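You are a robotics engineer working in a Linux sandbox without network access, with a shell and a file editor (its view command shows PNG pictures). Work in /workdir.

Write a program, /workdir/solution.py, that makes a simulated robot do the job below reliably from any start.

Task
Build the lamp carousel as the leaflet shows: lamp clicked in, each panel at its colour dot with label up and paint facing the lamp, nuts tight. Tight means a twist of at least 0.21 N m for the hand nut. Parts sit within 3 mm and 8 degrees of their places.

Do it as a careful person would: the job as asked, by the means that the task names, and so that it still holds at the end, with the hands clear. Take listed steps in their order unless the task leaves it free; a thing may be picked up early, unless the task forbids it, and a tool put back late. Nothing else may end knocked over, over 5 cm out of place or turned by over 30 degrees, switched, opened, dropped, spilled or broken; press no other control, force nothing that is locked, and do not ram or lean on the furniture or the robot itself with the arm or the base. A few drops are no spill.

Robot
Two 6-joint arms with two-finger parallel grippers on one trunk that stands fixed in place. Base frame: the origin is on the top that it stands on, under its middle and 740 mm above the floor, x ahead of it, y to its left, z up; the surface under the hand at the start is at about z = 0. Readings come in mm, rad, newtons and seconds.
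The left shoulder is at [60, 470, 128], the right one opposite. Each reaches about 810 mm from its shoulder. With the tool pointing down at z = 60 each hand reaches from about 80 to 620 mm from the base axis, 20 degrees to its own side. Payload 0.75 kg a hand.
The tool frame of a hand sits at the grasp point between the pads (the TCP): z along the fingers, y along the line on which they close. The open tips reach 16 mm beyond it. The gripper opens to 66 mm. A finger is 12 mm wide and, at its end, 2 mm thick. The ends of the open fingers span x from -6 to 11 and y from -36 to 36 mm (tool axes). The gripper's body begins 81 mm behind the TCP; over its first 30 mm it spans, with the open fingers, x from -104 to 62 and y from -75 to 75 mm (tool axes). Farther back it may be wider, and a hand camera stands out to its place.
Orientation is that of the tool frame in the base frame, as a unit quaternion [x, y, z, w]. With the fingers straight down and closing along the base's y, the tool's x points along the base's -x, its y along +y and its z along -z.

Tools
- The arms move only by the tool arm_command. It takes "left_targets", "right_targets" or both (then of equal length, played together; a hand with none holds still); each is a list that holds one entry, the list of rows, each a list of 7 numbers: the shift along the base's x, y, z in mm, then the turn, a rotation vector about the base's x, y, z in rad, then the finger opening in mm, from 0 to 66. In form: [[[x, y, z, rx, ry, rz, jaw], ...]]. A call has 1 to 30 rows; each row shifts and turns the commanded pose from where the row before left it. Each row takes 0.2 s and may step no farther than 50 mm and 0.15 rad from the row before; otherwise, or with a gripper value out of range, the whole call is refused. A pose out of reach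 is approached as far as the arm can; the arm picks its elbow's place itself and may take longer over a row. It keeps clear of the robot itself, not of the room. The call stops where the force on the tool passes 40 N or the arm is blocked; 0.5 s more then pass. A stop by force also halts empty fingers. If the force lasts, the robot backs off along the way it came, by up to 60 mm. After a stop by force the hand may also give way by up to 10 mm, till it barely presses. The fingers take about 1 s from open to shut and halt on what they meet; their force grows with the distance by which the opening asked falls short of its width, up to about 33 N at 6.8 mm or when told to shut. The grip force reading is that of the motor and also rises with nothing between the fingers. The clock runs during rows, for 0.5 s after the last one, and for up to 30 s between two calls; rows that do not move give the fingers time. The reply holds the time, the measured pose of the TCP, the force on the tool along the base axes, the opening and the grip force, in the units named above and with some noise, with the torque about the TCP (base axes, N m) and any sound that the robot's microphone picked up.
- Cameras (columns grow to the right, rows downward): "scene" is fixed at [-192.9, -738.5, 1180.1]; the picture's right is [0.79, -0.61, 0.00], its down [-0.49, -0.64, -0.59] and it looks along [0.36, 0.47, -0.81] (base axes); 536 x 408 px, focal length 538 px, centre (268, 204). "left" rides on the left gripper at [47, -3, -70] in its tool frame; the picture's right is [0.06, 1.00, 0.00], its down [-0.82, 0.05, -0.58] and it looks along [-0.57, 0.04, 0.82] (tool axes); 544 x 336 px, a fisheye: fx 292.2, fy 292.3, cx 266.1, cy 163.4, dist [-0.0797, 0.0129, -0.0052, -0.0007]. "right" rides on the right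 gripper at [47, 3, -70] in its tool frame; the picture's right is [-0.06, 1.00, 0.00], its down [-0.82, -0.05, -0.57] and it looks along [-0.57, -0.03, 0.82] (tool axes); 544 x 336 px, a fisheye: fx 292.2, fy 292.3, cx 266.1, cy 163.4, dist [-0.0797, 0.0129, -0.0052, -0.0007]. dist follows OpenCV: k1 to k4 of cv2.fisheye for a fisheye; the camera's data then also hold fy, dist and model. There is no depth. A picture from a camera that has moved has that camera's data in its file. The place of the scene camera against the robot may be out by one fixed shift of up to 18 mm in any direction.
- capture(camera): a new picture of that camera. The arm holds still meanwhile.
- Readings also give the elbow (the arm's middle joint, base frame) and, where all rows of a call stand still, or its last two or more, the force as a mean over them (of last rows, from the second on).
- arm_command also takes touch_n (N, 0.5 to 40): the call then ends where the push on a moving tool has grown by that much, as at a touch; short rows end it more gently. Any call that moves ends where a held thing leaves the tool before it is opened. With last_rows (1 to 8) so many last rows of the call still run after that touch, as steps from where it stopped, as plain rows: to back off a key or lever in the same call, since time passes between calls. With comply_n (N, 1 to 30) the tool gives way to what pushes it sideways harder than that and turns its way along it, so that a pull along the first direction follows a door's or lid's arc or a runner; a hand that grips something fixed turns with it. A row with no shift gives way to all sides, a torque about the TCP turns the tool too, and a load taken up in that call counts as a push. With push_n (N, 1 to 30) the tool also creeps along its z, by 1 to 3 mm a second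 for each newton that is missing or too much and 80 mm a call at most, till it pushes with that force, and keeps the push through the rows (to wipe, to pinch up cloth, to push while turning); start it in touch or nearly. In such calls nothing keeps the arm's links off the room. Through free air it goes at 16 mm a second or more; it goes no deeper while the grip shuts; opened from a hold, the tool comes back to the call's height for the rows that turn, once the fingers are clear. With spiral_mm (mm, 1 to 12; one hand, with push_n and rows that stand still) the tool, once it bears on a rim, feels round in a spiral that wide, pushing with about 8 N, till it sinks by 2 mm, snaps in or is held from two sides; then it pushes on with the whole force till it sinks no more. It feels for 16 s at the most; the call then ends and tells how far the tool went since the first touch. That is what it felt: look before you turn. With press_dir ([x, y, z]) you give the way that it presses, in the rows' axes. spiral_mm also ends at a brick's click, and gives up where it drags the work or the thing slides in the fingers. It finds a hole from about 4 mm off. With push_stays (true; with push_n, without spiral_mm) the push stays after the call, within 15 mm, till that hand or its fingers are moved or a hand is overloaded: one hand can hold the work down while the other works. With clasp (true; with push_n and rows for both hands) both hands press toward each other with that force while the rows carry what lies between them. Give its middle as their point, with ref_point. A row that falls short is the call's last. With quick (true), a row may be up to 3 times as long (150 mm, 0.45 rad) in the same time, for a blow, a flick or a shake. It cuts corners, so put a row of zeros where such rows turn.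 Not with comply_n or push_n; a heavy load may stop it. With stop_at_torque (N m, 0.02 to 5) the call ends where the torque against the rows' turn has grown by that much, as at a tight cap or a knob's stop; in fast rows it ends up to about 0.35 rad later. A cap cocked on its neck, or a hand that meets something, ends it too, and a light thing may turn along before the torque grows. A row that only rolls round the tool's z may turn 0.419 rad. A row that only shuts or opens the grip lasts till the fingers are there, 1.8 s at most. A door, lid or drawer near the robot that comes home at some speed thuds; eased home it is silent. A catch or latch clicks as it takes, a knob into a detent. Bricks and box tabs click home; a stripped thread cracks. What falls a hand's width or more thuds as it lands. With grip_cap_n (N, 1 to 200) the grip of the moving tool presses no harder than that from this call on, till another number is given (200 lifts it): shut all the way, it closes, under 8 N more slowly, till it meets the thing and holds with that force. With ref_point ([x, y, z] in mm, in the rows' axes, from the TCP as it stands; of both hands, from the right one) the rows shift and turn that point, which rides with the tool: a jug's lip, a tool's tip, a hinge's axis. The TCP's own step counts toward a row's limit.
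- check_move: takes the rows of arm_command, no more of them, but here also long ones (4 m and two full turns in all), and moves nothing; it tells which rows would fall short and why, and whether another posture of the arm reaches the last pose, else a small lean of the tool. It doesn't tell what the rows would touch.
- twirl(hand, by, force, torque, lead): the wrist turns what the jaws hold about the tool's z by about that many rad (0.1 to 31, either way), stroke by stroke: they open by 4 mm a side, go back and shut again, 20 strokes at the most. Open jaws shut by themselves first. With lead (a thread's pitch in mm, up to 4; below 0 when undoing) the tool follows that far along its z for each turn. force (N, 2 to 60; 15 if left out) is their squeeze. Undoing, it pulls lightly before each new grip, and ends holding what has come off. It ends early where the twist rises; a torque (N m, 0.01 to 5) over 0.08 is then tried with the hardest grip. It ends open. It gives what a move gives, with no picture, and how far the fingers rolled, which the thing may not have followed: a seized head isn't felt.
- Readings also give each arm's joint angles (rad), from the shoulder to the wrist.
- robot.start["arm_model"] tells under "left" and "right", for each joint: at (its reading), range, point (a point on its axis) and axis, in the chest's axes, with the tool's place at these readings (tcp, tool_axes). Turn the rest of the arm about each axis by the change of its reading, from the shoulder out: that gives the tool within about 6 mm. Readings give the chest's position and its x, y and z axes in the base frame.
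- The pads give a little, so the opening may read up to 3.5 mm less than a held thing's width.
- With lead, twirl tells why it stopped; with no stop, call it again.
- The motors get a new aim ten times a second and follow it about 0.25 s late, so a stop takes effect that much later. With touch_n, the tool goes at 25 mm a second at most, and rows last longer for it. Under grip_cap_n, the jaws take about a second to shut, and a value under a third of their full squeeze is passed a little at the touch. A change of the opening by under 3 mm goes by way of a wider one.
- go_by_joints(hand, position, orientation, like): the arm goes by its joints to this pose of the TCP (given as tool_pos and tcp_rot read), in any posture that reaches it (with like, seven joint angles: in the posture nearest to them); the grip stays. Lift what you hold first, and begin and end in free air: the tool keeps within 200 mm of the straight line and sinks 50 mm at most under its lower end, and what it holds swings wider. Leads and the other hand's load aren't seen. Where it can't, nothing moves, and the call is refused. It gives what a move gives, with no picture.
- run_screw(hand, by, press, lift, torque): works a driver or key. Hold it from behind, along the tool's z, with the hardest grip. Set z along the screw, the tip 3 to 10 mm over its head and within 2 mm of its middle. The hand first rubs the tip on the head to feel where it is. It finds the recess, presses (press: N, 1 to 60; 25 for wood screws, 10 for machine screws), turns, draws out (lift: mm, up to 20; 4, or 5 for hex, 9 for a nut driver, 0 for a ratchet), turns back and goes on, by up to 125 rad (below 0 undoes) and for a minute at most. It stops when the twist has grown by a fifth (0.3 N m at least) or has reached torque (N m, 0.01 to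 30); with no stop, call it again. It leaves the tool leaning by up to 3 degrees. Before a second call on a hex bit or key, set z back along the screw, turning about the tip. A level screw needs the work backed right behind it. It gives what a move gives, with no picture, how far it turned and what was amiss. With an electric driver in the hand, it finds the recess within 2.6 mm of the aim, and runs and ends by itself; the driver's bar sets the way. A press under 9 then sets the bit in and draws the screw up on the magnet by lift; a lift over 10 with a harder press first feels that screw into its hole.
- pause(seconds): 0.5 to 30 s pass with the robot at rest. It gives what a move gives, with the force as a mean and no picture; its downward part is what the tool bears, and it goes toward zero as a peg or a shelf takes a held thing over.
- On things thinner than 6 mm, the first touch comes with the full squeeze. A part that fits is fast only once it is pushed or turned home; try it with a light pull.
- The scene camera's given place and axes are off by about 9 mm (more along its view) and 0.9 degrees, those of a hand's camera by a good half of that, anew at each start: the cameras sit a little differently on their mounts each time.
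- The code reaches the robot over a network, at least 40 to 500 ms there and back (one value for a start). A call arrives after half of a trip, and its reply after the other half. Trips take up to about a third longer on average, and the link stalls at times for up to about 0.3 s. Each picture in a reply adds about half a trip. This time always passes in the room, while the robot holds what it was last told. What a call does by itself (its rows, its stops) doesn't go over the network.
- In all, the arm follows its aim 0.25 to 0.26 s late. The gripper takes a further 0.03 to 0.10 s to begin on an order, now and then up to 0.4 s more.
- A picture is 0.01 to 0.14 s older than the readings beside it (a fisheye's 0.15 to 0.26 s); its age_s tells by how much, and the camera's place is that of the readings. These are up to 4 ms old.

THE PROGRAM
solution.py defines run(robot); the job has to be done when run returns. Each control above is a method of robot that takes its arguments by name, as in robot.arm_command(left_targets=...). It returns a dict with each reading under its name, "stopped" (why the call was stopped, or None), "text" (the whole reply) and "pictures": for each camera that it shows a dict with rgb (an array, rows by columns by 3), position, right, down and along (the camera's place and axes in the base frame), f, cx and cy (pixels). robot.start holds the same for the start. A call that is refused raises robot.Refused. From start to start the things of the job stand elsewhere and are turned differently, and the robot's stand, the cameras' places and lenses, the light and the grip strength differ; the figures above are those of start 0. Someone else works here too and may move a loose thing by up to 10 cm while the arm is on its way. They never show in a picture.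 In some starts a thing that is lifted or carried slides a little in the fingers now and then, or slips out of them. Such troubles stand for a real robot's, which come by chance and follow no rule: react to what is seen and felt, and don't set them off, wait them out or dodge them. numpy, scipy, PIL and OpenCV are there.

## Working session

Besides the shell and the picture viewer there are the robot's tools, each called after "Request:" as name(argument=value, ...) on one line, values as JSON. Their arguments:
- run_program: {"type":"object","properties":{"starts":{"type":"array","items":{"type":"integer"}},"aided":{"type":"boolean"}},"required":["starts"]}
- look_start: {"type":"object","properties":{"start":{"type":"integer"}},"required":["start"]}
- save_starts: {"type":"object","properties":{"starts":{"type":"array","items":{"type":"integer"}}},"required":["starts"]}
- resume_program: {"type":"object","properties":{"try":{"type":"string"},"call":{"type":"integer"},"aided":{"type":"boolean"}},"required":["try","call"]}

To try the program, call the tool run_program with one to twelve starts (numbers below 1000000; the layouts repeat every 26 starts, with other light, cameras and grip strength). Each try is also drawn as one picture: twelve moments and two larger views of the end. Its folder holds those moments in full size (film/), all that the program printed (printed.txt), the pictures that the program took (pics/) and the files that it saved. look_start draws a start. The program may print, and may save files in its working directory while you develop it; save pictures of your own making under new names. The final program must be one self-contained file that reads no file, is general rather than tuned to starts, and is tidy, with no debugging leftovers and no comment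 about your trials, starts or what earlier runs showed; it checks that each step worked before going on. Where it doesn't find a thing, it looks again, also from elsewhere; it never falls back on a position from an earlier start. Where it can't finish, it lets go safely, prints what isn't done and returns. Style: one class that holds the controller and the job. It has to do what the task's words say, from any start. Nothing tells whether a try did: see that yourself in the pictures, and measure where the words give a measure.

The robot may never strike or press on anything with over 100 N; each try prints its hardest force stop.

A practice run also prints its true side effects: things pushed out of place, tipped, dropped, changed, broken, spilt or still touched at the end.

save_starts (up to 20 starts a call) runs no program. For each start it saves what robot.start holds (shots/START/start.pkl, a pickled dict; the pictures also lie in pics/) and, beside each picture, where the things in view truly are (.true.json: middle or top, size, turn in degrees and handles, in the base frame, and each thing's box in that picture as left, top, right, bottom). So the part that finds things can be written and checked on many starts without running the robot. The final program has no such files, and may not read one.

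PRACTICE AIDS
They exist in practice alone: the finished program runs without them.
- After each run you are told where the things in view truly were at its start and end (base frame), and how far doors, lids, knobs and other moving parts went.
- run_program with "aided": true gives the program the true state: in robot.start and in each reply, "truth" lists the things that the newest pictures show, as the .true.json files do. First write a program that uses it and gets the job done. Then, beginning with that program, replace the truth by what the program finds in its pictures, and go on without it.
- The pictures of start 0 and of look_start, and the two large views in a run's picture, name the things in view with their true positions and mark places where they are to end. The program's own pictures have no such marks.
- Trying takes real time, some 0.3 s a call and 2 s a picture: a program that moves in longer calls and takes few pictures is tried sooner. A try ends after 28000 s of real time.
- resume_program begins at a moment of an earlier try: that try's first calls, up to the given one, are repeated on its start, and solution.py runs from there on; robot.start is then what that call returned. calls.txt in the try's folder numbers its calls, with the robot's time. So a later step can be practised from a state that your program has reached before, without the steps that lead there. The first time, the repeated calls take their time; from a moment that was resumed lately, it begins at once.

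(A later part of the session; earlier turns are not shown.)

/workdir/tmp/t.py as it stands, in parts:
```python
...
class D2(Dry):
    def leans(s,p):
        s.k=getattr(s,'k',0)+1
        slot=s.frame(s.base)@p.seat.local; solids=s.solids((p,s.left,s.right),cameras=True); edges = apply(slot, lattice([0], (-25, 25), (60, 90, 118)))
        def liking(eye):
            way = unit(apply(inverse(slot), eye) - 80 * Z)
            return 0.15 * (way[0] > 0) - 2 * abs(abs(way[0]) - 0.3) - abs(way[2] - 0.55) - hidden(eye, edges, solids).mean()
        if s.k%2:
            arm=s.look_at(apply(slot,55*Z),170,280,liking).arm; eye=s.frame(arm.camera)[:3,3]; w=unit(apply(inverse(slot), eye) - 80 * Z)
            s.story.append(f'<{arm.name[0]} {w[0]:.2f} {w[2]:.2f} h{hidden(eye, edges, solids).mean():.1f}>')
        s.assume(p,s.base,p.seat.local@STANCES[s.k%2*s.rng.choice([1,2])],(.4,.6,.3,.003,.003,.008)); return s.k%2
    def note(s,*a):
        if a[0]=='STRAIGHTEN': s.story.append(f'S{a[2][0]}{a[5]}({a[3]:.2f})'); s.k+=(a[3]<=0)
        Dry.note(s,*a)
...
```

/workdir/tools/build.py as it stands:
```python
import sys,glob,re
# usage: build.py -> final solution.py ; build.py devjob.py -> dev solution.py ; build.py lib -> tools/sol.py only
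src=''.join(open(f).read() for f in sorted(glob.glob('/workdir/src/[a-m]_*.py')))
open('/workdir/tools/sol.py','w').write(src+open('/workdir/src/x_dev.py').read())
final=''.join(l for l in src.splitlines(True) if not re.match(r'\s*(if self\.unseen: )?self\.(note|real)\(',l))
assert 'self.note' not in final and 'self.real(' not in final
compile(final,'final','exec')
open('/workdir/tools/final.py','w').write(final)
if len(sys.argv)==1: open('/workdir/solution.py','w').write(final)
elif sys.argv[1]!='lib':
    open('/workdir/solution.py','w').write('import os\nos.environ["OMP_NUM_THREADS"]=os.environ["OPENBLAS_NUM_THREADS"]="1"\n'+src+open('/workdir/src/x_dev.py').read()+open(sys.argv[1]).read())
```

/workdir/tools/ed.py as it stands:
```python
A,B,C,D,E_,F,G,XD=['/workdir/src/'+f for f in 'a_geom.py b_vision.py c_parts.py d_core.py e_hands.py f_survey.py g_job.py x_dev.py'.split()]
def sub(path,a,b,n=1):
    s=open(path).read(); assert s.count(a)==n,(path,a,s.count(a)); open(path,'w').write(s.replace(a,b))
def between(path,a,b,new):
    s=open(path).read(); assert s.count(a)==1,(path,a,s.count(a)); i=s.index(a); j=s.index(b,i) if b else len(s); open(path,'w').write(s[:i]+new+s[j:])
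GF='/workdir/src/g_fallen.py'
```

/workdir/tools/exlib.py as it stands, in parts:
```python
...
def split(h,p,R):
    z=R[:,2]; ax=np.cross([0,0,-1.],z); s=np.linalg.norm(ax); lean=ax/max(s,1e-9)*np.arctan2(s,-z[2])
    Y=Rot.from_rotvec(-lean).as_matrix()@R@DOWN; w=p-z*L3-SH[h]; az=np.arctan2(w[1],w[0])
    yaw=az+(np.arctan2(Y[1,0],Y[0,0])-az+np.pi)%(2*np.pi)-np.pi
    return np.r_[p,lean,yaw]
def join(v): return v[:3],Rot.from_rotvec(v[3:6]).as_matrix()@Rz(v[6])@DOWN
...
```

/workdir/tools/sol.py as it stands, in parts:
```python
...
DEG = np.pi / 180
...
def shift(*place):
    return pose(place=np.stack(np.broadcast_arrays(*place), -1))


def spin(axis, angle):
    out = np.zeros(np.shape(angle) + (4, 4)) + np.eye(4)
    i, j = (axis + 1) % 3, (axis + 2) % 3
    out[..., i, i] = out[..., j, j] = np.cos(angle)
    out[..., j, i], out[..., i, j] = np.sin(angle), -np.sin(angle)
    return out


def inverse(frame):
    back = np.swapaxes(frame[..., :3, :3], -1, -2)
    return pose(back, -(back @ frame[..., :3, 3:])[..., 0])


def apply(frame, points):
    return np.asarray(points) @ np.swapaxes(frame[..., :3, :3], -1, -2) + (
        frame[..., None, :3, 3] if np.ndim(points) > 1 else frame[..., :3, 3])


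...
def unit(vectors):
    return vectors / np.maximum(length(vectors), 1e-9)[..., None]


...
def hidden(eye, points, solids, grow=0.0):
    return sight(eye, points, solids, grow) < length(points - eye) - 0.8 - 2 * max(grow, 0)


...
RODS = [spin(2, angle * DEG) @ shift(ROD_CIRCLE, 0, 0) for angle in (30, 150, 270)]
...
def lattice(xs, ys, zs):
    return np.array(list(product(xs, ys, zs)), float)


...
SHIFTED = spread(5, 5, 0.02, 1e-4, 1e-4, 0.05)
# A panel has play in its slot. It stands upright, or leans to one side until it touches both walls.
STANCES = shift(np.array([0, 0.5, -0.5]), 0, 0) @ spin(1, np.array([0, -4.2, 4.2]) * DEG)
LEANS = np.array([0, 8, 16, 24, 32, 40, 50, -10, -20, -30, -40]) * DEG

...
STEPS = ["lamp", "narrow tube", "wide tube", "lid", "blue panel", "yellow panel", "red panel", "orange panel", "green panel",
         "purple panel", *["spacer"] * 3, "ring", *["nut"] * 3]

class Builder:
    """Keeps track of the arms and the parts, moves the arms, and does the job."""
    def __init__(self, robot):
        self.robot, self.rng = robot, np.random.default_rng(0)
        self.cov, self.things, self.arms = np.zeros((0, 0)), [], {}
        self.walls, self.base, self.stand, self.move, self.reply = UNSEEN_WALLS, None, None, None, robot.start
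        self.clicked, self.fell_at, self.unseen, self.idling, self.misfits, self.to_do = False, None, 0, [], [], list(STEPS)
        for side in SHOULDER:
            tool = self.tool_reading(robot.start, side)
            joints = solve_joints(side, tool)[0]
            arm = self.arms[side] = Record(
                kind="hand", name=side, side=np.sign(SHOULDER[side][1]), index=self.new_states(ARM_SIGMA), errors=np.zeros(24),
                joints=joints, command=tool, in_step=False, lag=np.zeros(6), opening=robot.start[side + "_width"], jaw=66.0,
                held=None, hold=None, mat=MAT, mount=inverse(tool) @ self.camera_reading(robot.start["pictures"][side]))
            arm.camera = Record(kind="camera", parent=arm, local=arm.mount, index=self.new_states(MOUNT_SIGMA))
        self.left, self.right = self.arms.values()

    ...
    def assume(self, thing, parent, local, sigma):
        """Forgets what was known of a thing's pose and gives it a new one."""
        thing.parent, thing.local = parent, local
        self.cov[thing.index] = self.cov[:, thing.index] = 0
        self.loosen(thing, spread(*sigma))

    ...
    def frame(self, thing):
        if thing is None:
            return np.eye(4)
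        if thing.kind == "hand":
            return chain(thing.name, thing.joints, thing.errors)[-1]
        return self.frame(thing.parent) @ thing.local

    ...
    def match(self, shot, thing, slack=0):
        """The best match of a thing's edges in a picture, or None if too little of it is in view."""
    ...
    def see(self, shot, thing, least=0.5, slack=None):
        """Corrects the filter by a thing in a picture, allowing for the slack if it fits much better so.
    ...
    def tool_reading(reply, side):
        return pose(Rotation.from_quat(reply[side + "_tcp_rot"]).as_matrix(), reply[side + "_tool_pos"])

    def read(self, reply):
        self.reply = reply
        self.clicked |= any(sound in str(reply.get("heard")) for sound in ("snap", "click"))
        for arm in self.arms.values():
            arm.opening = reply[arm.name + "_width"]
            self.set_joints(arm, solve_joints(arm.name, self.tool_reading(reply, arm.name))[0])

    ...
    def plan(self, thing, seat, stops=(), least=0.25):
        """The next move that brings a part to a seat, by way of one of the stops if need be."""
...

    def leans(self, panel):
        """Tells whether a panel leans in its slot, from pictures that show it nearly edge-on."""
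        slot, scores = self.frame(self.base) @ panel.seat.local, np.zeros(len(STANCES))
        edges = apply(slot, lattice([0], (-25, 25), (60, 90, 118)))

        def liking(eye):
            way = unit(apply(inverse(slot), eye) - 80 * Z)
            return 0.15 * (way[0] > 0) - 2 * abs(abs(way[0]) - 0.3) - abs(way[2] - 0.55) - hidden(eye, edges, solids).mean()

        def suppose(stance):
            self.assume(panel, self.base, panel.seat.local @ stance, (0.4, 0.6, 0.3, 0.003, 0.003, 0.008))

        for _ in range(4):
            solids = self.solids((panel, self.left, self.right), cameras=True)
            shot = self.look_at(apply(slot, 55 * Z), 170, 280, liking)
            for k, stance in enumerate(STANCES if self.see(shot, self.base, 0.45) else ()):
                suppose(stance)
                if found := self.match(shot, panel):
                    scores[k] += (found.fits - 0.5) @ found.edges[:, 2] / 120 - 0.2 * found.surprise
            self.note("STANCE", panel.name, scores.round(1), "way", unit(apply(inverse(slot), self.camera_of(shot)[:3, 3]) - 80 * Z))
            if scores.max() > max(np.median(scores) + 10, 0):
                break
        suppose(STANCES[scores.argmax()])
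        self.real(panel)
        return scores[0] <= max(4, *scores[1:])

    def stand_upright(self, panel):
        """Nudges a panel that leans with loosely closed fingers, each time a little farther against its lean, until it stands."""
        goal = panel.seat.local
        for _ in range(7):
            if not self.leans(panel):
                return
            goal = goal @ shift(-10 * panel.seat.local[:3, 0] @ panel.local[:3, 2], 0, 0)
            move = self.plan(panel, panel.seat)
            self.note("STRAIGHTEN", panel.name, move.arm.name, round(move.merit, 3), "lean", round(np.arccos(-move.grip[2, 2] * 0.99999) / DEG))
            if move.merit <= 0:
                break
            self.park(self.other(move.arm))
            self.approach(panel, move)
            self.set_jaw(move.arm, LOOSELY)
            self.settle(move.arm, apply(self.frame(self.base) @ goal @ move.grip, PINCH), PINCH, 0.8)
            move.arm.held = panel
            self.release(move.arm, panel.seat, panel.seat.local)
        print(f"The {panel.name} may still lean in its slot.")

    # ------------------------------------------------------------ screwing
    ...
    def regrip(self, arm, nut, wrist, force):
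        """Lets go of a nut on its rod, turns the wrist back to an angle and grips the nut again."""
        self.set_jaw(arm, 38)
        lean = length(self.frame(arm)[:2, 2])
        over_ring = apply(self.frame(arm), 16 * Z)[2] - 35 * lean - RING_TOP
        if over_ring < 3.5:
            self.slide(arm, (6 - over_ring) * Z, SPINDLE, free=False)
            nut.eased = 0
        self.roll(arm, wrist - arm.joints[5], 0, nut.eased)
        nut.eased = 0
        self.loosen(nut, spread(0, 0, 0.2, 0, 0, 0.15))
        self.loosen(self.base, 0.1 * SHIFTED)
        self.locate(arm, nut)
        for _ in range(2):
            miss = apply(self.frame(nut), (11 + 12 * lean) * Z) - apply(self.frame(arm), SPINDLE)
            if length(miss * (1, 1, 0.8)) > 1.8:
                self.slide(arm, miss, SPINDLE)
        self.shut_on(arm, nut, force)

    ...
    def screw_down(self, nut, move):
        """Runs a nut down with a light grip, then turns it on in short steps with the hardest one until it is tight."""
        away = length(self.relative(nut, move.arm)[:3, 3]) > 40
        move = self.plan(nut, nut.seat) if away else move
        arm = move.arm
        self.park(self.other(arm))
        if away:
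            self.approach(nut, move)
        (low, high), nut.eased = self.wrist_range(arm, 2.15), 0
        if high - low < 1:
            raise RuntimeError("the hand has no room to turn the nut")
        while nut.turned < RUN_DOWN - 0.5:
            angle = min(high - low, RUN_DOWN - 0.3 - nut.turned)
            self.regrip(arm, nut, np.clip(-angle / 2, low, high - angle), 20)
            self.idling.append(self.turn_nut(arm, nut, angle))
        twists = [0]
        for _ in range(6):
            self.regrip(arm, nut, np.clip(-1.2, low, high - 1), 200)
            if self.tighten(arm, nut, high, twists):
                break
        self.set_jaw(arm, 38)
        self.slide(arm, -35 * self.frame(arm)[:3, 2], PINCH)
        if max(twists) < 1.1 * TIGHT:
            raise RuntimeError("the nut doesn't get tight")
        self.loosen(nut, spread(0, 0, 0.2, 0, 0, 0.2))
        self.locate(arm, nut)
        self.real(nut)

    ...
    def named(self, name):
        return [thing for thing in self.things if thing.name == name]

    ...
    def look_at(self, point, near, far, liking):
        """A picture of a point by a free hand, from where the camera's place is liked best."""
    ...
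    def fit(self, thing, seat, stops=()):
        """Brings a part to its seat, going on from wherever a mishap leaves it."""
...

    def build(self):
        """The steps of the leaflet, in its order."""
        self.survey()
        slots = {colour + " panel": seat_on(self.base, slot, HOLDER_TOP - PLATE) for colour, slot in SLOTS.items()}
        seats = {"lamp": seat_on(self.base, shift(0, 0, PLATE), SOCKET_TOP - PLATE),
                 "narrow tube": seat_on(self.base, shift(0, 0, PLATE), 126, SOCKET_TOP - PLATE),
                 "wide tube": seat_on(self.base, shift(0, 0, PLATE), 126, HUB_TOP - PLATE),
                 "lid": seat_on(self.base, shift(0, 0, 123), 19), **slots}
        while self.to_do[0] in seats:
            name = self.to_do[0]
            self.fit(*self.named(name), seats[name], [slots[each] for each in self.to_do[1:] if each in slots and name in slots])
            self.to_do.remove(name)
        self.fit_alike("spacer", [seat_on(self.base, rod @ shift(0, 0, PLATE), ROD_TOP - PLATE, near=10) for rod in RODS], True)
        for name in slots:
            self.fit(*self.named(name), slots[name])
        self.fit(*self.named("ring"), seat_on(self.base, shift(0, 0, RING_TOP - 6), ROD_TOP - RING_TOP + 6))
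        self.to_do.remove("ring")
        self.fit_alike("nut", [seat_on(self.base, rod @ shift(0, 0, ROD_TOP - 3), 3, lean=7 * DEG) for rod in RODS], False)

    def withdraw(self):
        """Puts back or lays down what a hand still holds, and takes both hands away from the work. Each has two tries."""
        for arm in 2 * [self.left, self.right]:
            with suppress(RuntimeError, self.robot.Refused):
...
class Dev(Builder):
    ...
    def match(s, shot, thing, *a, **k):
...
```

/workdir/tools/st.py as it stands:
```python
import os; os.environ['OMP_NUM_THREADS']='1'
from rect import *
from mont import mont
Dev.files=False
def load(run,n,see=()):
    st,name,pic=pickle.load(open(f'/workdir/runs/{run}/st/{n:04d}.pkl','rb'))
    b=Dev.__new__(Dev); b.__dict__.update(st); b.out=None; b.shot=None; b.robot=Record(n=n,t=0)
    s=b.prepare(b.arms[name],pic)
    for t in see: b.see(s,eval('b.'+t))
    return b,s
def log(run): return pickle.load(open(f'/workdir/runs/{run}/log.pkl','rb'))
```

```bash
cd /workdir && cat > tmp/e.py <<'E'
from ed import *
sub(C,'''# A panel has play in its slot. It stands upright, or leans to one side until it touches both walls.
STANCES = shift(np.array([0, 0.5, -0.5]), 0, 0) @ spin(1, np.array([0, -4.2, 4.2]) * DEG)
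''','''# A panel has play in its slot. If it leans at all, the least jolt may tip it so far that it is out of its place.
UPRIGHT, TIPPED = 0.8 * DEG, 3 * DEG
''')
sub(C,'''*["nut"] * 3]''','''*["nut"] * 3, "last look"]''')
between(E_,'    def leans(self, panel):','            move = self.plan(panel, panel.seat)','''    def lean_of(self, panel):
        """How far a panel leans outward in its slot, from a picture that shows it nearly edge-on."""
        slot, solids = self.frame(self.base) @ panel.seat.local, self.solids((panel, self.left, self.right), cameras=True)
        edges = apply(slot, lattice([0], (-25, 25), (60, 90, 118)))

        def liking(eye):
            way = unit(apply(inverse(slot), eye) - 80 * Z)
            return 0.15 * (way[0] > 0) - 2 * abs(abs(way[0]) - 0.3) - abs(way[2] - 0.55) - hidden(eye, edges, solids).mean()

        for least in (0.6, 0.57, 0.54, 0.5, 0.45):
            shot = self.look_at(apply(slot, 55 * Z), 170, 280, liking)
            self.assume(panel, self.base, panel.seat.local, (0.4, 0.6, 0.3, 0.003, 0.05, 0.008))
            if self.see(shot, self.base, 0.45, SHIFTED) and self.see(shot, panel, least):
                self.note("STANCE", panel.name, round(panel.seat.local[:3, 0] @ panel.local[:3, 2] / DEG, 1), "least", least)
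                return panel.seat.local[:3, 0] @ panel.local[:3, 2]
        raise RuntimeError(f"the {panel.name} doesn't show in its slot")

    def stand_upright(self, panel):
        """Nudges a panel that leans with loosely closed fingers, each time a little farther against its lean, until it stands."""
        goal = panel.seat.local
        for _ in range(7):
            lean = self.lean_of(panel)
            if abs(lean) < UPRIGHT:
                return
            goal, self.nudged = goal @ shift(-0.5 * np.sign(lean), 0, 0), True
''')
sub(E_,'''        print(f"The {panel.name} may still lean in its slot.")
''','''        print(f"The {panel.name} may still lean in its slot.")
''')
sub(D,'''        self.clicked, self.fell_at, self.unseen, self.idling, self.misfits, self.to_do = False, None, 0, [], [], list(STEPS)
''','''        self.clicked, self.nudged, self.fell_at, self.unseen = False, False, None, 0
        self.idling, self.misfits, self.to_do = [], [], list(STEPS)
''')
sub(G,'''        for name in slots:
            self.fit(*self.named(name), slots[name])
''','''        self.go_round(slots)
''')
sub(G,'''lean=7 * DEG) for rod in RODS], False)
''','''lean=7 * DEG) for rod in RODS], False)
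        self.to_do = [name for name in slots if abs(self.lean_of(*self.named(name))) > TIPPED]
        if self.to_do:
            raise RuntimeError("no hand reaches a panel that has tipped under the ring")
''')
sub(G,'''    def build(self):''','''    def go_round(self, slots):
        """Sees to all panels again before the ring covers them, until none has had to be nudged in a whole round."""
        for _ in range(3):
            self.nudged = False
            for name, slot in slots.items():
                self.fit(*self.named(name), slot)
            if not self.nudged:
                return

    def build(self):''')
sub('/workdir/tmp/t.py','def leans(s,p)','def lean_of(s,p)')
sub('/workdir/tmp/t.py','''s.assume(p,s.base,p.seat.local@STANCES[s.k%2*s.rng.choice([1,2])],(.4,.6,.3,.003,.003,.008)); return s.k%2''','''a=s.k%2*s.rng.choice([-0.05,0.05]); s.assume(p,s.base,p.seat.local@spin(1,a),(.4,.6,.3,.003,.003,.008)); return a''')
E
PYTHONPATH=tools:$PYTHONPATH python3 tmp/e.py && python3 tools/build.py lib && cat > tmp/s13.py <<'E'
import sys,re
sys.path.insert(0,'tools')
from st import *
for run in sys.argv[1:]:
    L={e[0]:e for e in log(run)}; k=0
    for l in open(f'runs/{run}/dev.txt'):
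        if '=== nut' in l and 'final' in l: k+=1; side=l.split()[5]
        if ' roll ' in l: prev=l
        m=re.match(r'\[(\d+) .*TWISTS \[(.*?)\]',l)
        if m and k==1:
            r=L[int(m.group(1))][3]; T=Builder.tool_reading(r,side)
            print(run,m.group(2).split()[-1],'wrist',round(r[side+'_joint angles'][-1],2),'up in tool',T[2,:2],'w',r[side+'_width'],re.search(r'array\((.*?)\)',prev).group(1))
E
python3 tmp/s13.py 028_start197 032_start249 028_start171 028_start223
```

```text
028_start197 0.02 wrist 0.94 up in tool [-0.11 -0.2 ] w 27.7 [ 1.5,  0.2, 12.1]
028_start197 -0.03 wrist 0.7 up in tool [-0.16 -0.16] w 27.7 [ 1.6,  0.3, 12.4]
028_start197 0.12 wrist 0.44 up in tool [-0.19 -0.12] w 26.8 [ 1.7,  0.4, 12.8]
028_start197 0.26 wrist 0.2 up in tool [-0.22 -0.07] w 26.6 [ 1.6,  0.6, 13.2]
028_start197 0.21 wrist -0.05 up in tool [-0.22 -0.02] w 26.8 [-0. ,  0.4, 13.3]
028_start197 0.21 wrist -0.29 up in tool [-0.22  0.04] w 26.6 [ 1.4,  0.5, 13.3]
028_start197 0.15 wrist 0.96 up in tool [-0.1 -0.2] w 28.2 [ 1.4,  0.7, 11.6]
028_start197 0.26 wrist 0.71 up in tool [-0.15 -0.17] w 27.5 [ 0.5,  0.4, 11.3]
028_start197 0.18 wrist 0.46 up in tool [-0.17 -0.12] w 27.5 [-2.7,  0.5, 10.9]
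028_start197 0.26 wrist 0.96 up in tool [-0.1 -0.2] w 28.7 [ 1.7,  0.6, 11.3]
028_start197 0.2 wrist 0.71 up in tool [-0.15 -0.17] w 27.3 [ 1.6,  0.5, 11.5]
028_start197 0.26 wrist 0.46 up in tool [-0.19 -0.13] w 27.6 [ 1.7,  0.5, 11.5]
032_start249 -0.01 wrist 0.96 up in tool [-0.1  -0.16] w 27.5 [ 2.2,  0.5, 13.7]
032_start249 0.04 wrist 0.71 up in tool [-0.14 -0.14] w 27.3 [ 2.2,  0.6, 13.9]
032_start249 0.11 wrist 0.46 up in tool [-0.17 -0.1 ] w 26.6 [ 2.3,  0.5, 14.1]
032_start249 0.28 wrist 0.21 up in tool [-0.19 -0.06] w 26.5 [ 2.2,  0.4, 14.2]
032_start249 0.24 wrist -0.04 up in tool [-0.2  -0.01] w 26.9 [ 1.9,  0.5, 14.3]
032_start249 0.21 wrist -0.29 up in tool [-0.19  0.04] w 26.7 [ 2.5,  0.5, 14.2]
032_start249 0.18 wrist 0.95 up in tool [-0.1  -0.17] w 27.8 [ 2.4,  0.2, 13. ]
032_start249 0.26 wrist 0.69 up in tool [-0.14 -0.14] w 27.2 [ 3.3,  0.1, 13.3]
032_start249 0.23 wrist 0.44 up in tool [-0.17 -0.1 ] w 27.4 [ 2.6,  0.5, 14.3]
032_start249 0.23 wrist 0.19 up in tool [-0.2  -0.06] w 26.3 [ 3.4,  0.5, 14.2]
032_start249 0.19 wrist 0.96 up in tool [-0.1  -0.17] w 27.9 [ 0.8,  0.5, 12.3]
032_start249 0.2 wrist 0.71 up in tool [-0.13 -0.14] w 27.3 [-1.7,  0.4, 12.2]
032_start249 0.13 wrist 0.45 up in tool [-0.15 -0.09] w 26.6 [-4. ,  0.6, 12.4]
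032_start249 0.22 wrist 0.95 up in tool [-0.1  -0.17] w 28.0 [ 2.9,  0.6, 14.3]
032_start249 0.18 wrist 0.7 up in tool [-0.14 -0.15] w 26.8 [ 3.3,  0.5, 15.3]
032_start249 0.23 wrist 0.45 up in tool [-0.18 -0.11] w 27.5 [ 4.1,  0.9, 15.3]
028_start171 0.02 wrist 0.95 up in tool [-0.06 -0.1 ] w 26.7 [ 1.7,  0.6, 13.6]
028_start171 0.06 wrist 0.71 up in tool [-0.09 -0.09] w 26.5 [ 2.1,  0.7, 13.6]
028_start171 0.19 wrist 0.46 up in tool [-0.11 -0.07] w 26.3 [ 2.1,  0.6, 13.9]
028_start171 0.38 wrist 0.22 up in tool [-0.12 -0.04] w 26.2 [ 2.3,  0.6, 14. ]
028_start223 0.03 wrist 0.94 up in tool [-0.12 -0.17] w 27.3 [ 1.2,  0. , 12.7]
028_start223 0.02 wrist 0.69 up in tool [-0.16 -0.13] w 26.8 [ 1.1,  0.1, 12.7]
028_start223 0.1 wrist 0.45 up in tool [-0.18 -0.09] w 26.2 [ 0.8,  0.3, 13.4]
028_start223 0.32 wrist 0.21 up in tool [-0.2  -0.05] w 26.4 [ 0.9,  0.5, 13.4]
028_start223 0.42 wrist -0.04 up in tool [-0.21  0.  ] w 26.8 [ 0.8,  0.5, 13.2]
```

```bash
cd /workdir && diff -r bak/src_14 src | head -120
```

```text
diff -r bak/src_14/c_parts.py src/c_parts.py
188,189c188,189
< # A panel has play in its slot. It stands upright, or leans to one side until it touches both walls.
< STANCES = shift(np.array([0, 0.5, -0.5]), 0, 0) @ spin(1, np.array([0, -4.2, 4.2]) * DEG)
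---
> # A panel has play in its slot. If it leans at all, the least jolt may tip it so far that it is out of its place.
> UPRIGHT, TIPPED = 0.8 * DEG, 3 * DEG
268c268
<          "purple panel", *["spacer"] * 3, "ring", *["nut"] * 3]
---
>          "purple panel", *["spacer"] * 3, "ring", *["nut"] * 3, "last look"]
diff -r bak/src_14/d_core.py src/d_core.py
10c10,11
<         self.clicked, self.fell_at, self.unseen, self.idling, self.misfits, self.to_do = False, None, 0, [], [], list(STEPS)
---
>         self.clicked, self.nudged, self.fell_at, self.unseen = False, False, None, 0
>         self.idling, self.misfits, self.to_do = [], [], list(STEPS)
diff -r bak/src_14/e_hands.py src/e_hands.py
339,341c339,341
<     def leans(self, panel):
<         """Tells whether a panel leans in its slot, from pictures that show it nearly edge-on."""
<         slot, scores = self.frame(self.base) @ panel.seat.local, np.zeros(len(STANCES))
---
>     def lean_of(self, panel):
>         """How far a panel leans outward in its slot, from a picture that shows it nearly edge-on."""
>         slot, solids = self.frame(self.base) @ panel.seat.local, self.solids((panel, self.left, self.right), cameras=True)
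348,352c348
<         def suppose(stance):
<             self.assume(panel, self.base, panel.seat.local @ stance, (0.4, 0.6, 0.3, 0.003, 0.003, 0.008))
< 
<         for _ in range(4):
<             solids = self.solids((panel, self.left, self.right), cameras=True)
---
>         for least in (0.6, 0.57, 0.54, 0.5, 0.45):
354,363c350,354
<             for k, stance in enumerate(STANCES if self.see(shot, self.base, 0.45) else ()):
<                 suppose(stance)
<                 if found := self.match(shot, panel):
<                     scores[k] += (found.fits - 0.5) @ found.edges[:, 2] / 120 - 0.2 * found.surprise
<             self.note("STANCE", panel.name, scores.round(1), "way", unit(apply(inverse(slot), self.camera_of(shot)[:3, 3]) - 80 * Z))
<             if scores.max() > max(np.median(scores) + 10, 0):
<                 break
<         suppose(STANCES[scores.argmax()])
<         self.real(panel)
<         return scores[0] <= max(4, *scores[1:])
---
>             self.assume(panel, self.base, panel.seat.local, (0.4, 0.6, 0.3, 0.003, 0.05, 0.008))
>             if self.see(shot, self.base, 0.45, SHIFTED) and self.see(shot, panel, least):
>                 self.note("STANCE", panel.name, round(panel.seat.local[:3, 0] @ panel.local[:3, 2] / DEG, 1), "least", least)
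>                 return panel.seat.local[:3, 0] @ panel.local[:3, 2]
>         raise RuntimeError(f"the {panel.name} doesn't show in its slot")
369c360,361
<             if not self.leans(panel):
---
>             lean = self.lean_of(panel)
>             if abs(lean) < UPRIGHT:
371c363
<             goal = goal @ shift(-10 * panel.seat.local[:3, 0] @ panel.local[:3, 2], 0, 0)
---
>             goal, self.nudged = goal @ shift(-0.5 * np.sign(lean), 0, 0), True
diff -r bak/src_14/g_job.py src/g_job.py
173a174,182
>     def go_round(self, slots):
>         """Sees to all panels again before the ring covers them, until none has had to be nudged in a whole round."""
>         for _ in range(3):
>             self.nudged = False
>             for name, slot in slots.items():
>                 self.fit(*self.named(name), slot)
>             if not self.nudged:
>                 return
> 
187,188c196
<         for name in slots:
<             self.fit(*self.named(name), slots[name])
---
>         self.go_round(slots)
191a200,202
>         self.to_do = [name for name in slots if abs(self.lean_of(*self.named(name))) > TIPPED]
>         if self.to_do:
>             raise RuntimeError("no hand reaches a panel that has tipped under the ring")
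```

```bash
cd /workdir && cat > tmp/e.py <<'E'
from ed import *
sub(E_,'''        for _ in range(6):
            self.regrip(arm, nut, np.clip(-1.2, low, high - 1), 200)
''','''        # A hand that has to lean holds best near the middle of its wrist's range, where the fingers close level.
        for start in (-0.9, -0.4, -0.2, -0.6, 0, -0.4):
            self.regrip(arm, nut, np.clip(start, low, high - 1), 200)
''')
sub(E_,"(11 + 12 * lean) * Z","(11 + 8 * lean) * Z")
E
PYTHONPATH=tools:$PYTHONPATH python3 tmp/e.py && python3 tools/build.py lib && awk 'length>130 && $0 !~ /self\.note/ {print FILENAME":"FNR":"length": "$0}' src/[a-g]_*.py | sed 's/^src.//'
```

```text
a_geom.py:250:142:         nudges = rng.normal(size=(keep * 6, 6)) * rng.uniform(0, 1, (keep * 6, 6)) ** 2 * step * np.repeat([1, 1.2 / length(pivots).max()], 3)
a_geom.py:252:135:         tries = np.repeat(frames, 6, 0) @ about @ pose(Rotation.from_rotvec(nudges[:, 3:]).as_matrix(), nudges[:, :3]) @ inverse(about)
b_vision.py:108:139:     return np.exp(-sum(((tint - np.clip(tint, *limits)) / soft) ** 2 for tint, limits, soft in zip(tints, TINTS[name], (0.1, 0.04, 0.03))))
b_vision.py:185:142:         column, row = (np.clip(pixels[:, k] + 0.5 + tries @ slope[k::2].T, 0, size - 1).astype(int) for k, size in enumerate((width, height)))
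b_vision.py:195:145:             tries = np.vstack([kept, np.repeat(kept, 600 // len(kept), 0) + rng.normal(size=(600 // len(kept) * len(kept), 6)) @ jitter.T * 0.7])
b_vision.py:223:131:     return Record(twist=twist, news=news, fits=fits, share=fits.mean(), surprise=surprise, score=60 * fits.mean() - 0.5 * surprise)
c_parts.py:21:136:     "lamp rack": [box((-25, 25), (-102, 102), (0, 6)), *placed(RACK_PEGS[0], [drum(9, 0, 14)]), *copies(RACK_PEGS[1:], drum(4, 0, 30))],
c_parts.py:81:132:     return np.vstack([edges[edges[:, 2] > PAINT_TOP + 2], *(line(corners[k - 1], corners[k], way, paint, count) for k, way, count in
c_parts.py:104:132:         out += [line(tip + 5 * Z, tip + 16 * Z, unit(tip), "dark", 6, 0.15) for tip in star[[bearings.argmin(), bearings.argmax()]]]
c_parts.py:114:142:             [(-2, -0.08, 16), (7.8, -0.04, 16), (-20.6, 5.1, -35), (7.8, 1.9, 16), (18.9, 26.3, -40)]) * (1, side, 1) + side * opening / 2 * Y
c_parts.py:115:147:         out += [line(back, far, -X, "dark", 24), line(back, front, Z, "dark", 8, 0.2), line(side_low, side_high, (1, 0.3 * side, 0.3), "dark", 20)]
c_parts.py:146:149:     "leaflet": ([("white", apply(SHEET, np.vstack([lattice([0], np.linspace(-200, 200, 15), [12]), lattice([0], (-202, 202), range(30, 160, 20))]))),
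c_parts.py:147:148:                  ("mat", np.vstack([lattice([-10], np.linspace(-200, 200, 15), [0]), lattice(range(0, 70, 10), (-222, 222), [0])]))], (-40, 40, 2)),
c_parts.py:149:132:     "lamp rack": ([("black", fringe(19, 96, 6)), ("mat", fringe(35, 112, 0)), ("blue", lattice([0], (-78, -26, 26), (40, 70, 100))),
c_parts.py:150:134:                    ("black", lattice((-18, 18), (66, 80, 94), [6])), ("mat", lattice((-15, 0, 15), (-114, -130), [0]))], (0, 360, 3)),
c_parts.py:152:168:     "ring stand": ([(tint, np.vstack(apply(ALL_TURNS[::6], lattice((35, 45, 55), (-aside, aside), [12])))) for tint, aside in (("black", 5), ("mat", 16))], (0, 90, 3)),
c_parts.py:158:131: TINT_OF = {"base": "pale", "leaflet": "motley", "panel rack": "black", "lamp rack": "black", "ring stand": "black", "lamp": "pale",
c_parts.py:159:138:            "narrow tube": "glassy", "wide tube": "amber", "lid": "pale", "panel": "pale", "spacer": "blue", "ring": "red", "nut": "black"}
c_parts.py:165:144: PANEL_BORDER = np.vstack([np.linspace(PANEL_CORNERS[k - 1], PANEL_CORNERS[k], count, endpoint=False) for k, count in enumerate((10, 5, 10, 5))])
c_parts.py:177:143:     return about @ spread(aside, aside, aside, small * turn, small * turn, {"panel": turn, "nut": 0.2, "ring": turn}.get(kind, 1e-4)) @ about.T
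c_parts.py:181:136:                 *(solid for place in SHOULDER.values() for solid in placed(shift(*place[:2], 0), [drum(112, 0, 22), drum(76, 0, 190)]))]
c_parts.py:228:149:         by_edges = [grips(shift(0, 0, heights), (roll, roll + np.pi), leans) @ shift(0, 0, 25 * abs(roll)) for roll in (0, -0.17, 0.17, -0.35, 0.35)]
c_parts.py:232:131:     return [holding(width, 8, usual.force, options[hand_gaps(options, width, SOLIDS[kind], False) > 8]) for width, options in ways]
c_parts.py:243:142: FEELERS = np.array([(0, 0), (0, 0), (0, 0), (0.8, 0), (-0.8, 0), (0, 0), (0, 1), (0, -1), (0, 0), (1.5, 1), (-1.5, -1), (1.5, -1), (-1.5, 1)])
d_core.py:113:137:                 out += placed(frames[7], hand_solids(arm.opening) + finger_solids(arm.opening)) + placed(frames[3], [drum(48, -40, 340)])
d_core.py:143:150:             corners = np.array([(-28, 7.2, -55), (-11.3, 2.5, -9.5), (-2, 0, 16), (7.8, 0, 16), (7.8, 1.9, 16), (13.4, 14.1, -12), (17.5, 23.3, -33)])
d_core.py:168:137:         tries = [fine_match(shot, edges, frame, prior, twist, (3, 2, 2)) for twist in rough_matches(shot, edges, frame, prior, self.rng)]
d_core.py:326:135:         """Takes a hand to a pose through free air. Unless that is optional, the other arm makes way. Tells whether there was a way."""
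d_core.py:341:135:             effort = np.r_[0, np.cumsum(np.maximum(length(np.diff(tools[:, :3, 3], axis=0)) / 30, turns / 0.1))] + np.arange(60) * 1e-6
d_core.py:401:146:         lifts = [shift(0, 0, up) @ chain(arm.name, ends)[-1] @ shift(0, 0, -back) for up, back in ((30, 0), (70, 0), (120, 0), (0, 60), (170, 0))]
e_hands.py:17:146:         out = np.sqrt(np.clip(margin / 30, 0, 1)) * (abs(room) / 12) ** 0.7 * (1 - 0.03 * joints[0, :, 5] ** 2) * (1 - 0.1 * joints[0, :, 3] ** 2)
e_hands.py:27:138:         merit = self.merit(arm, tools, seat.gates[0] + 8, min(hold.opening, hold.width + 10), self.solids((thing, self.left, self.right)))
e_hands.py:46:147:                 moves.append(Record(merit=merit[best], arm=arm, hold=hold, grip=hold.turns[here[:, best].argmax()] @ hold.grips[best], seat=place))
e_hands.py:82:138:             yaw, lean, off, aside, distance = self.rng.uniform((-np.pi, -0.2, 0.25, -0.2, near), (np.pi, 1.1, 0.65, 0.2, far), (500, 5)).T
e_hands.py:102:145:             own *= clarity(thing.kind, apply(inverse(frame), camera[:3, 3])) * min(1, length((camera - self.frame(arm.camera))[:3, 3]) / 90) ** 3
e_hands.py:125:134:         frames, merit = tools @ arm.held.local, self.merit(arm, tools, 0, arm.opening, self.solids((arm.held, self.left, self.right)))
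e_hands.py:166:138:         self.servo(arm, lambda: self.frame(thing) @ move.grip @ shift(0, 0, -HOVER), PINCH, lambda: self.locate(arm, thing), 8, 1.5 * DEG)
e_hands.py:203:138:         self.constrain(thing, arm, np.linalg.lstsq(slopes, -miss, rcond=None)[0], slopes, [0.25] + [0.003 if thin else 0.012] * len(axes))
e_hands.py:270:135:                     self.watch(helper, thing, seat.parent, placed(goal(0), SWEEP if thing.kind == "nut" else hand_solids(arm.opening)))
e_hands.py:272:131:             self.servo(arm, lambda: goal(gate + 5), thing.local[:3, 3], lambda: self.look_over(arm, seat, (arm, helper)), 2.5, DEG)
e_hands.py:306:140:                 self.slide(arm, apply(self.frame(seat.parent) @ local, lever + height * Z) - apply(self.frame(arm), point), point, 6, False)
e_hands.py:336:165:         self.assume(thing, seat.parent, local, (0.6, 0.6, 0.6, 0.01, 0.02, 0.015) if seat.parent else (2, 2, 0.02, 1e-4, 1e-4, 0.2 if thing.kind == "nut" else 0.03))
e_hands.py:380:142:         start, shares = chain(arm.name, solve_joints(arm.name, arm.command)[0] + lead)[-1], np.linspace(0, 1, 2 + int(abs(angle) / 0.144))[1:]
e_hands.py:388:145:         room = self.room(arm, arm.joints + np.outer(angles - arm.joints[5], np.eye(6)[5]), self.solids((arm, arm.held, *self.family(self.base))))
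e_hands.py:443:132:         while arm.joints[5] < limit and length(self.relative(nut, arm)[:2, 3] - start) < 2.5 and arm.opening > arm.hold.width - 0.7:
f_survey.py:34:131:         pad, (rows, columns) = max(abs(cells[..., :2]).max() for _, cells in groups), 2 * (np.array(reach) // CELL).astype(int) + 1
f_survey.py:47:135:                 total += in_view(shot, pixels) * cv2.resize(clear.astype(np.float32), grid.shape[1::-1]) * (sample(plane, pixels) + 1j)
f_survey.py:54:144:             score = free * (sum(bare[pad + x:pad + x + rows, pad + y:pad + y + columns] for x, y, _ in groups[0][1][k]) / len(marks[0][1])) ** 3
f_survey.py:76:132:         fits = np.array([np.exp(-(wrapped(heading(colours) - np.roll(hues, k)) / 0.45) ** 2) @ np.minimum(length(colours) / 0.15, 1)
f_survey.py:91:138:                 self.constrain(self.base, shot.arm.camera, to_twist(inverse(self.base.local) @ frame), np.eye(6)[[0, 1, 5]], (5, 5, 0.05))
f_survey.py:120:139:             self.assume(thing, None, frame, (4, 4, 0.02, 1e-4, 1e-4, {"nut": 0.25, "panel rack": 0.05, "lamp rack": 0.04}.get(kind, 1e-4)))
f_survey.py:160:131:                 if arm.held is None and self.visit(arm, shift(x, arm.side * y, 330) @ pointing(-arm.side * yaw * DEG, lean * DEG)):
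f_survey.py:183:147:         panels = [self.add_rider("panel", seat_on(*self.named("panel rack"), slot, 16), (0.7, 0.8, 0.1, 0.01, 0.03, 0.015)) for slot in RACK_SLOTS]
f_survey.py:207:131:                 return wanted @ (np.clip(frontal(eye), 0, 0.5) * (~hidden(eye, np.vstack(points), boards)).reshape(12, -1).mean(1))
f_survey.py:215:141:             misses = abs(wrapped(heading(paints.reshape(6, 2, 2)[range(6), vivid.argmax(1)])[:, None] - np.array(list(HUES.values())) * DEG))
f_survey.py:221:136:                     panel.name, panel.local, panel.seat.local = list(HUES)[name] + " panel", panel.local @ side, panel.seat.local @ side
g_fallen.py:54:138:         promise = np.maximum(1 + sum(found[..., 0] + flat * (found[..., 1] + (found[..., 1] != 0)) for _, _, found in signs(spots)), 0.05)
g_fallen.py:57:135:         turns[::2] = (spin(2, self.rng.uniform(-np.pi, np.pi, 2000)) @ spin(1, self.rng.integers(4, size=2000) * np.pi / 2))[:, :3, :3]
g_fallen.py:58:149:         frames = pose(turns, self.rng.choice(spots.reshape(-1, 3), 4000, p=promise / promise.sum())) @ pose(place=-0.8 * self.rng.choice(skin, 4000))
g_fallen.py:81:132:         before = self.cov.copy(), thing.parent, [each.local for each in believed], [arm.errors.copy() for arm in self.arms.values()]
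g_fallen.py:86:133:         frame, share = thing.local, sum(found.fits.sum() for found in matches) / (20 + sum(len(found.fits) + 5 for found in matches))
g_fallen.py:167:135:         """Turns a part end for end if its outline, or how it rests, fits better so by the margin. Tells whether that could be seen."""
g_fallen.py:193:140:             merit = self.merit(arm, tools @ shift(0, 0, -thing.seat.slack), thing.seat.gates[0], min(hold.opening, hold.width + 12), solids)
g_fallen.py:266:145:         merit = self.merit(arm, tools, 0, 66, self.solids((thing, arm))) * self.gaps_under(thing, shift(0, 0, -10) @ tools @ thing.local).clip(0)
g_job.py:8:132:         spots = spots[(room > 55) & (clearance(spots[:, None] + 45 * Z, 0, self.solids((thing, self.left, self.right)), 60) > 44.9)]
g_job.py:91:139:         missing = [each for each in self.things if each.kind in MARKS and each.kind in EDGES and each.parent is None and each is not thing]
g_job.py:135:135:             if self.confirm(shots[-3:], thing) or thing.kind in MARKS and thing.parent is None and self.find(shots, thing.kind, thing):
```

```bash
cd /workdir && cp -r src bak/src_15 && grep -o "self.solids(([^)]*self.left[^)]*)[^)]*)\|self.solids([^)]*arms.values()[^)]*)" src/[a-g]_*.py | sort | uniq -c && cat > tools/wrap.py <<'E'
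import sys,io,tokenize,ast,re,glob
W=120
def sig(s):
    t=ast.parse(s)
    return ast.dump(t)
def once(src,skip):
    L=src.splitlines(True); toks=list(tokenize.generate_tokens(io.StringIO(src).readline))
    stack=[]; cands={}; prev=None; lam=0
    for t in toks:
        row=t.start[0]
        if t.type in (tokenize.NL,tokenize.NEWLINE,tokenize.INDENT,tokenize.DEDENT,tokenize.COMMENT,tokenize.ENDMARKER): prev=None; continue
        if prev is not None and stack and prev.end[0]==row and len(L[row-1].rstrip())>W and not re.search(r'self\.(note|real)\(',L[row-1]):
            spaced=prev.end[1]<t.start[1] and L[row-1][t.end[1]]==' '
            cost=None
            if prev.string==',' and prev.type==tokenize.OP and t.string not in ')]}' and not stack[-1][2]: cost=1
            elif t.string=='for' and t.type==tokenize.NAME: cost=0
            elif t.string in('if','else','and','or') and t.type==tokenize.NAME: cost=1.2
            elif t.type==tokenize.OP and t.string in('+','-','&','|') and spaced: cost=1.6
            elif t.type==tokenize.OP and t.string in('*','@','/') and spaced: cost=2
            if cost is not None: cands.setdefault(row,[]).append((len(stack),cost,t.start[1],stack[-1][1]+1))
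        if t.type==tokenize.OP and t.string in '([{': stack.append([row,t.start[1],False])
        elif t.type==tokenize.OP and t.string in ')]}': stack.pop()
        elif stack and t.type==tokenize.NAME and t.string in('for','in'): stack[-1][2]=t.string=='for'
        prev=t
    for row in sorted(cands,reverse=True):
        line=L[row-1].rstrip('\n'); best=None
        for depth,cost,col,ind in cands[row]:
            a,b=line[:col].rstrip(),' '*ind+line[col:]
            if len(a)>W or len(b)>W or ind>76: continue
            tail=len(b.strip())
            score=depth*2.5+cost+0.012*(W-len(a))+(1.2 if tail<14 else 0)+0.02*max(0,ind-50)
            if best is None or score<best[0]: best=(score,a,b)
        if best: L[row-1]=best[1]+'\n'+best[2]+'\n'; print(best[1]+'\n'+best[2]) if '-v' in sys.argv else None
    return ''.join(L)
files=sorted(glob.glob('/workdir/src/[a-m]_*.py')); MARK='#@@FILE\n'
src=MARK.join(open(f).read() for f in files); new=once(src,None)
assert sig(src)==sig(new)
if '-w' in sys.argv:
    for f,s in zip(files,new.split(MARK)): open(f,'w').write(s)
print('---- left')
for l in new.splitlines():
    if len(l)>W and not re.search(r'self\.(note|real)\(',l): print(l)
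E
python3 tools/wrap.py; echo; echo "tuple assignments:"; awk 'length>120 && $0 !~ /self\.note/ && $0 ~ /^ *[a-zA-Z_.(), ]+, [a-zA-Z_.() ]+ = /' src/[a-g]_*.py
```

```text
      1 src/e_hands.py:self.solids((arm.held, self.left, self.right))
      1 src/e_hands.py:self.solids((panel, self.left, self.right), cameras=True)
      1 src/e_hands.py:self.solids((thing, self.left, self.right))
      1 src/f_survey.py:self.solids((*skip, *self.arms.values())
      1 src/f_survey.py:self.solids(self.arms.values(), cameras=True)
      3 src/g_fallen.py:self.solids((thing, self.left, self.right))
      1 src/g_fallen.py:self.solids((thing, self.left, self.right), cameras=True)
      1 src/g_fallen.py:self.solids([thing] + [arm for arm in self.arms.values() if arm.held is None], cameras=True)
      1 src/g_job.py:self.solids((self.left, self.right, arm.held))
      2 src/g_job.py:self.solids((thing, self.left, self.right))
---- left
    """How far the command has to lead each joint against the arm's weight, and by how much more against its friction."""
        nudges = rng.normal(size=(keep * 6, 6)) * rng.uniform(0, 1, (keep * 6, 6)) ** 2 * step * np.repeat([1, 1.2 / length(pivots).max()], 3)
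# A cue is a mix of red, green and blue that is higher on a thing than beside it. An edge names two, and either may show.
# A part's frame lies at the middle of its underside. The base's x points to the yellow dot, a panel's x out of its back.
# A nut runs down its rod by this many rad. The wrist's axis meets the pads at SPINDLE, and the hand sweeps SWEEP round it.
        """Takes in that these measures of a thing's twist against another should come out as those of the twist given."""
        """Each joint trails its aim by its sag and its friction; what that doesn't explain is kept for the next short move."""
                                                  orientation=Rotation.from_matrix(arm.command[:3, :3]).as_quat().tolist()))
        """Leads a point of the tool frame through these offsets, without turning, making up for the joints' friction."""
        """Takes a hand to a pose through free air. Unless that is optional, the other arm makes way. Tells whether there was a way."""
        out = np.sqrt(np.clip(margin / 30, 0, 1)) * (abs(room) / 12) ** 0.7 * (1 - 0.03 * joints[0, :, 5] ** 2) * (1 - 0.1 * joints[0, :, 3] ** 2)
        """The seat that a part in the hand can go to with the grip as it truly is, the first one for choice, or None."""
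            own *= clarity(thing.kind, apply(inverse(frame), camera[:3, 3])) * min(1, length((camera - self.frame(arm.camera))[:3, 3]) / 90) ** 3
        """Holds a part over the middle of the table, with one of its axes turned some way, for the other hand to look at."""
        """Moves and looks until a hand is near the pose that goal() gives, best of all at one point of its tool frame."""
        """How high a held part is carried over things. It may slide down, and droop if it is held far from its middle."""
        """Looks whether a long part has slid down in the fingers, which only its ends show, and not when it is seen edge-on."""
        """Finds a held part in a picture. It may have slid or swung, which for a small one only the nearer camera can tell."""
        """Lets a part down past a gate, in steps so short that it only leans where it catches. Tells whether it got down."""
        slot, solids = self.frame(self.base) @ panel.seat.local, self.solids((panel, self.left, self.right), cameras=True)
        """Nudges a panel that leans with loosely closed fingers, each time a little farther against its lean, until it stands."""
        """Turns a hand about its own axis while it goes down and its joints' aims change by lead. Returns the wrist's twist."""
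        """Tries with a light pull whether a part that the hand presses down has become fast. If so, the hand eases off."""
        """Tries a thing in these turns all over a patch of table, outside the solids. Returns the best score and pose."""
        """Takes in what the pictures show of a thing. Returns how many bear it out: 0 if too many don't, None if none could."""
                    panel.name, panel.local, panel.seat.local = list(HUES)[name] + " panel", panel.local @ side, panel.seat.local @ side
        """The few poses near a place in which a part best explains what the pictures show and nothing else accounts for."""
        """Lays a part's edges on some pictures without changing what is believed. Returns the share that fits, and the pose."""
        before = self.cov.copy(), thing.parent, [each.local for each in believed], [arm.errors.copy() for arm in self.arms.values()]
        """Settles which way round a fallen part lies, that it doesn't reach into the table, and how far it has to be lifted."""
        """Turns a part end for end if its outline, or how it rests, fits better so by the margin. Tells whether that could be seen."""
        """The best grip of any kind on a part as it lies. It should leave the top free for a hand that reaches the seat."""
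        merit = self.merit(arm, tools, 0, 66, self.solids((thing, arm))) * self.gaps_under(thing, shift(0, 0, -10) @ tools @ thing.local).clip(0)
        """Presses the lamp home. A click between two moves isn't heard, so without one the lamp is tried with a light pull."""
        """Has the other hand find a held part anew from several sides, unless it is small. Tells whether its pose is known."""
            if self.confirm(shots[-3:], thing) or thing.kind in MARKS and thing.parent is None and self.find(shots, thing.kind, thing):
        """Puts back or lays down what a hand still holds, and takes both hands away from the work. Each has two tries."""

tuple assignments:
    column, row = (np.clip(pixels[..., k] + 0.5, 0, size - 1).astype(int) for k, size in enumerate(shot.free.shape[::-1]))
        column, row = (np.clip(pixels[:, k] + 0.5 + tries @ slope[k::2].T, 0, size - 1).astype(int) for k, size in enumerate((width, height)))
    corners, paint = np.array([(-1.5, -25, 0), (-1.5, 25, 0), (-1.5, 25, PAINT_TOP), (-1.5, -25, PAINT_TOP)]), ("vivid", "dark")
            yaw, lean, off, aside, distance = self.rng.uniform((-np.pi, -0.2, 0.25, -0.2, near), (np.pi, 1.1, 0.65, 0.2, far), (500, 5)).T
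            own, frames = (self.expected_news(arm, each, camera, solids) for each, solids in zip((thing, anchor), hiding))
        frames, merit = tools @ arm.held.local, self.merit(arm, tools, 0, arm.opening, self.solids((arm.held, self.left, self.right)))
        slot, solids = self.frame(self.base) @ panel.seat.local, self.solids((panel, self.left, self.right), cameras=True)
        start, shares = chain(arm.name, solve_joints(arm.name, arm.command)[0] + lead)[-1], np.linspace(0, 1, 2 + int(abs(angle) / 0.144))[1:]
        pad, (rows, columns) = max(abs(cells[..., :2]).max() for _, cells in groups), 2 * (np.array(reach) // CELL).astype(int) + 1
                    panel.name, panel.local, panel.seat.local = list(HUES)[name] + " panel", panel.local @ side, panel.seat.local @ side
        views, flat = [(shot.lens, self.camera_of(shot), self.traces(shot, thing)) for shot in shots], thing.kind == "panel"
        others, middle = ROBOT_SOLIDS + self.solids((thing, self.left, self.right), cameras=True), shift(0, 0, MIDDLE[thing.kind])
        shots, ways, solids = [], [], self.solids([thing] + [arm for arm in self.arms.values() if arm.held is None], cameras=True)
        frame, share = thing.local, sum(found.fits.sum() for found in matches) / (20 + sum(len(found.fits) + 5 for found in matches))
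        x, y, z, yaw, lean, roll = self.rng.uniform((220, -70, 260, 0.3, 0, -3), (400, 70, 380, 2.6, 1.6, 3), (600, 6)).T
```

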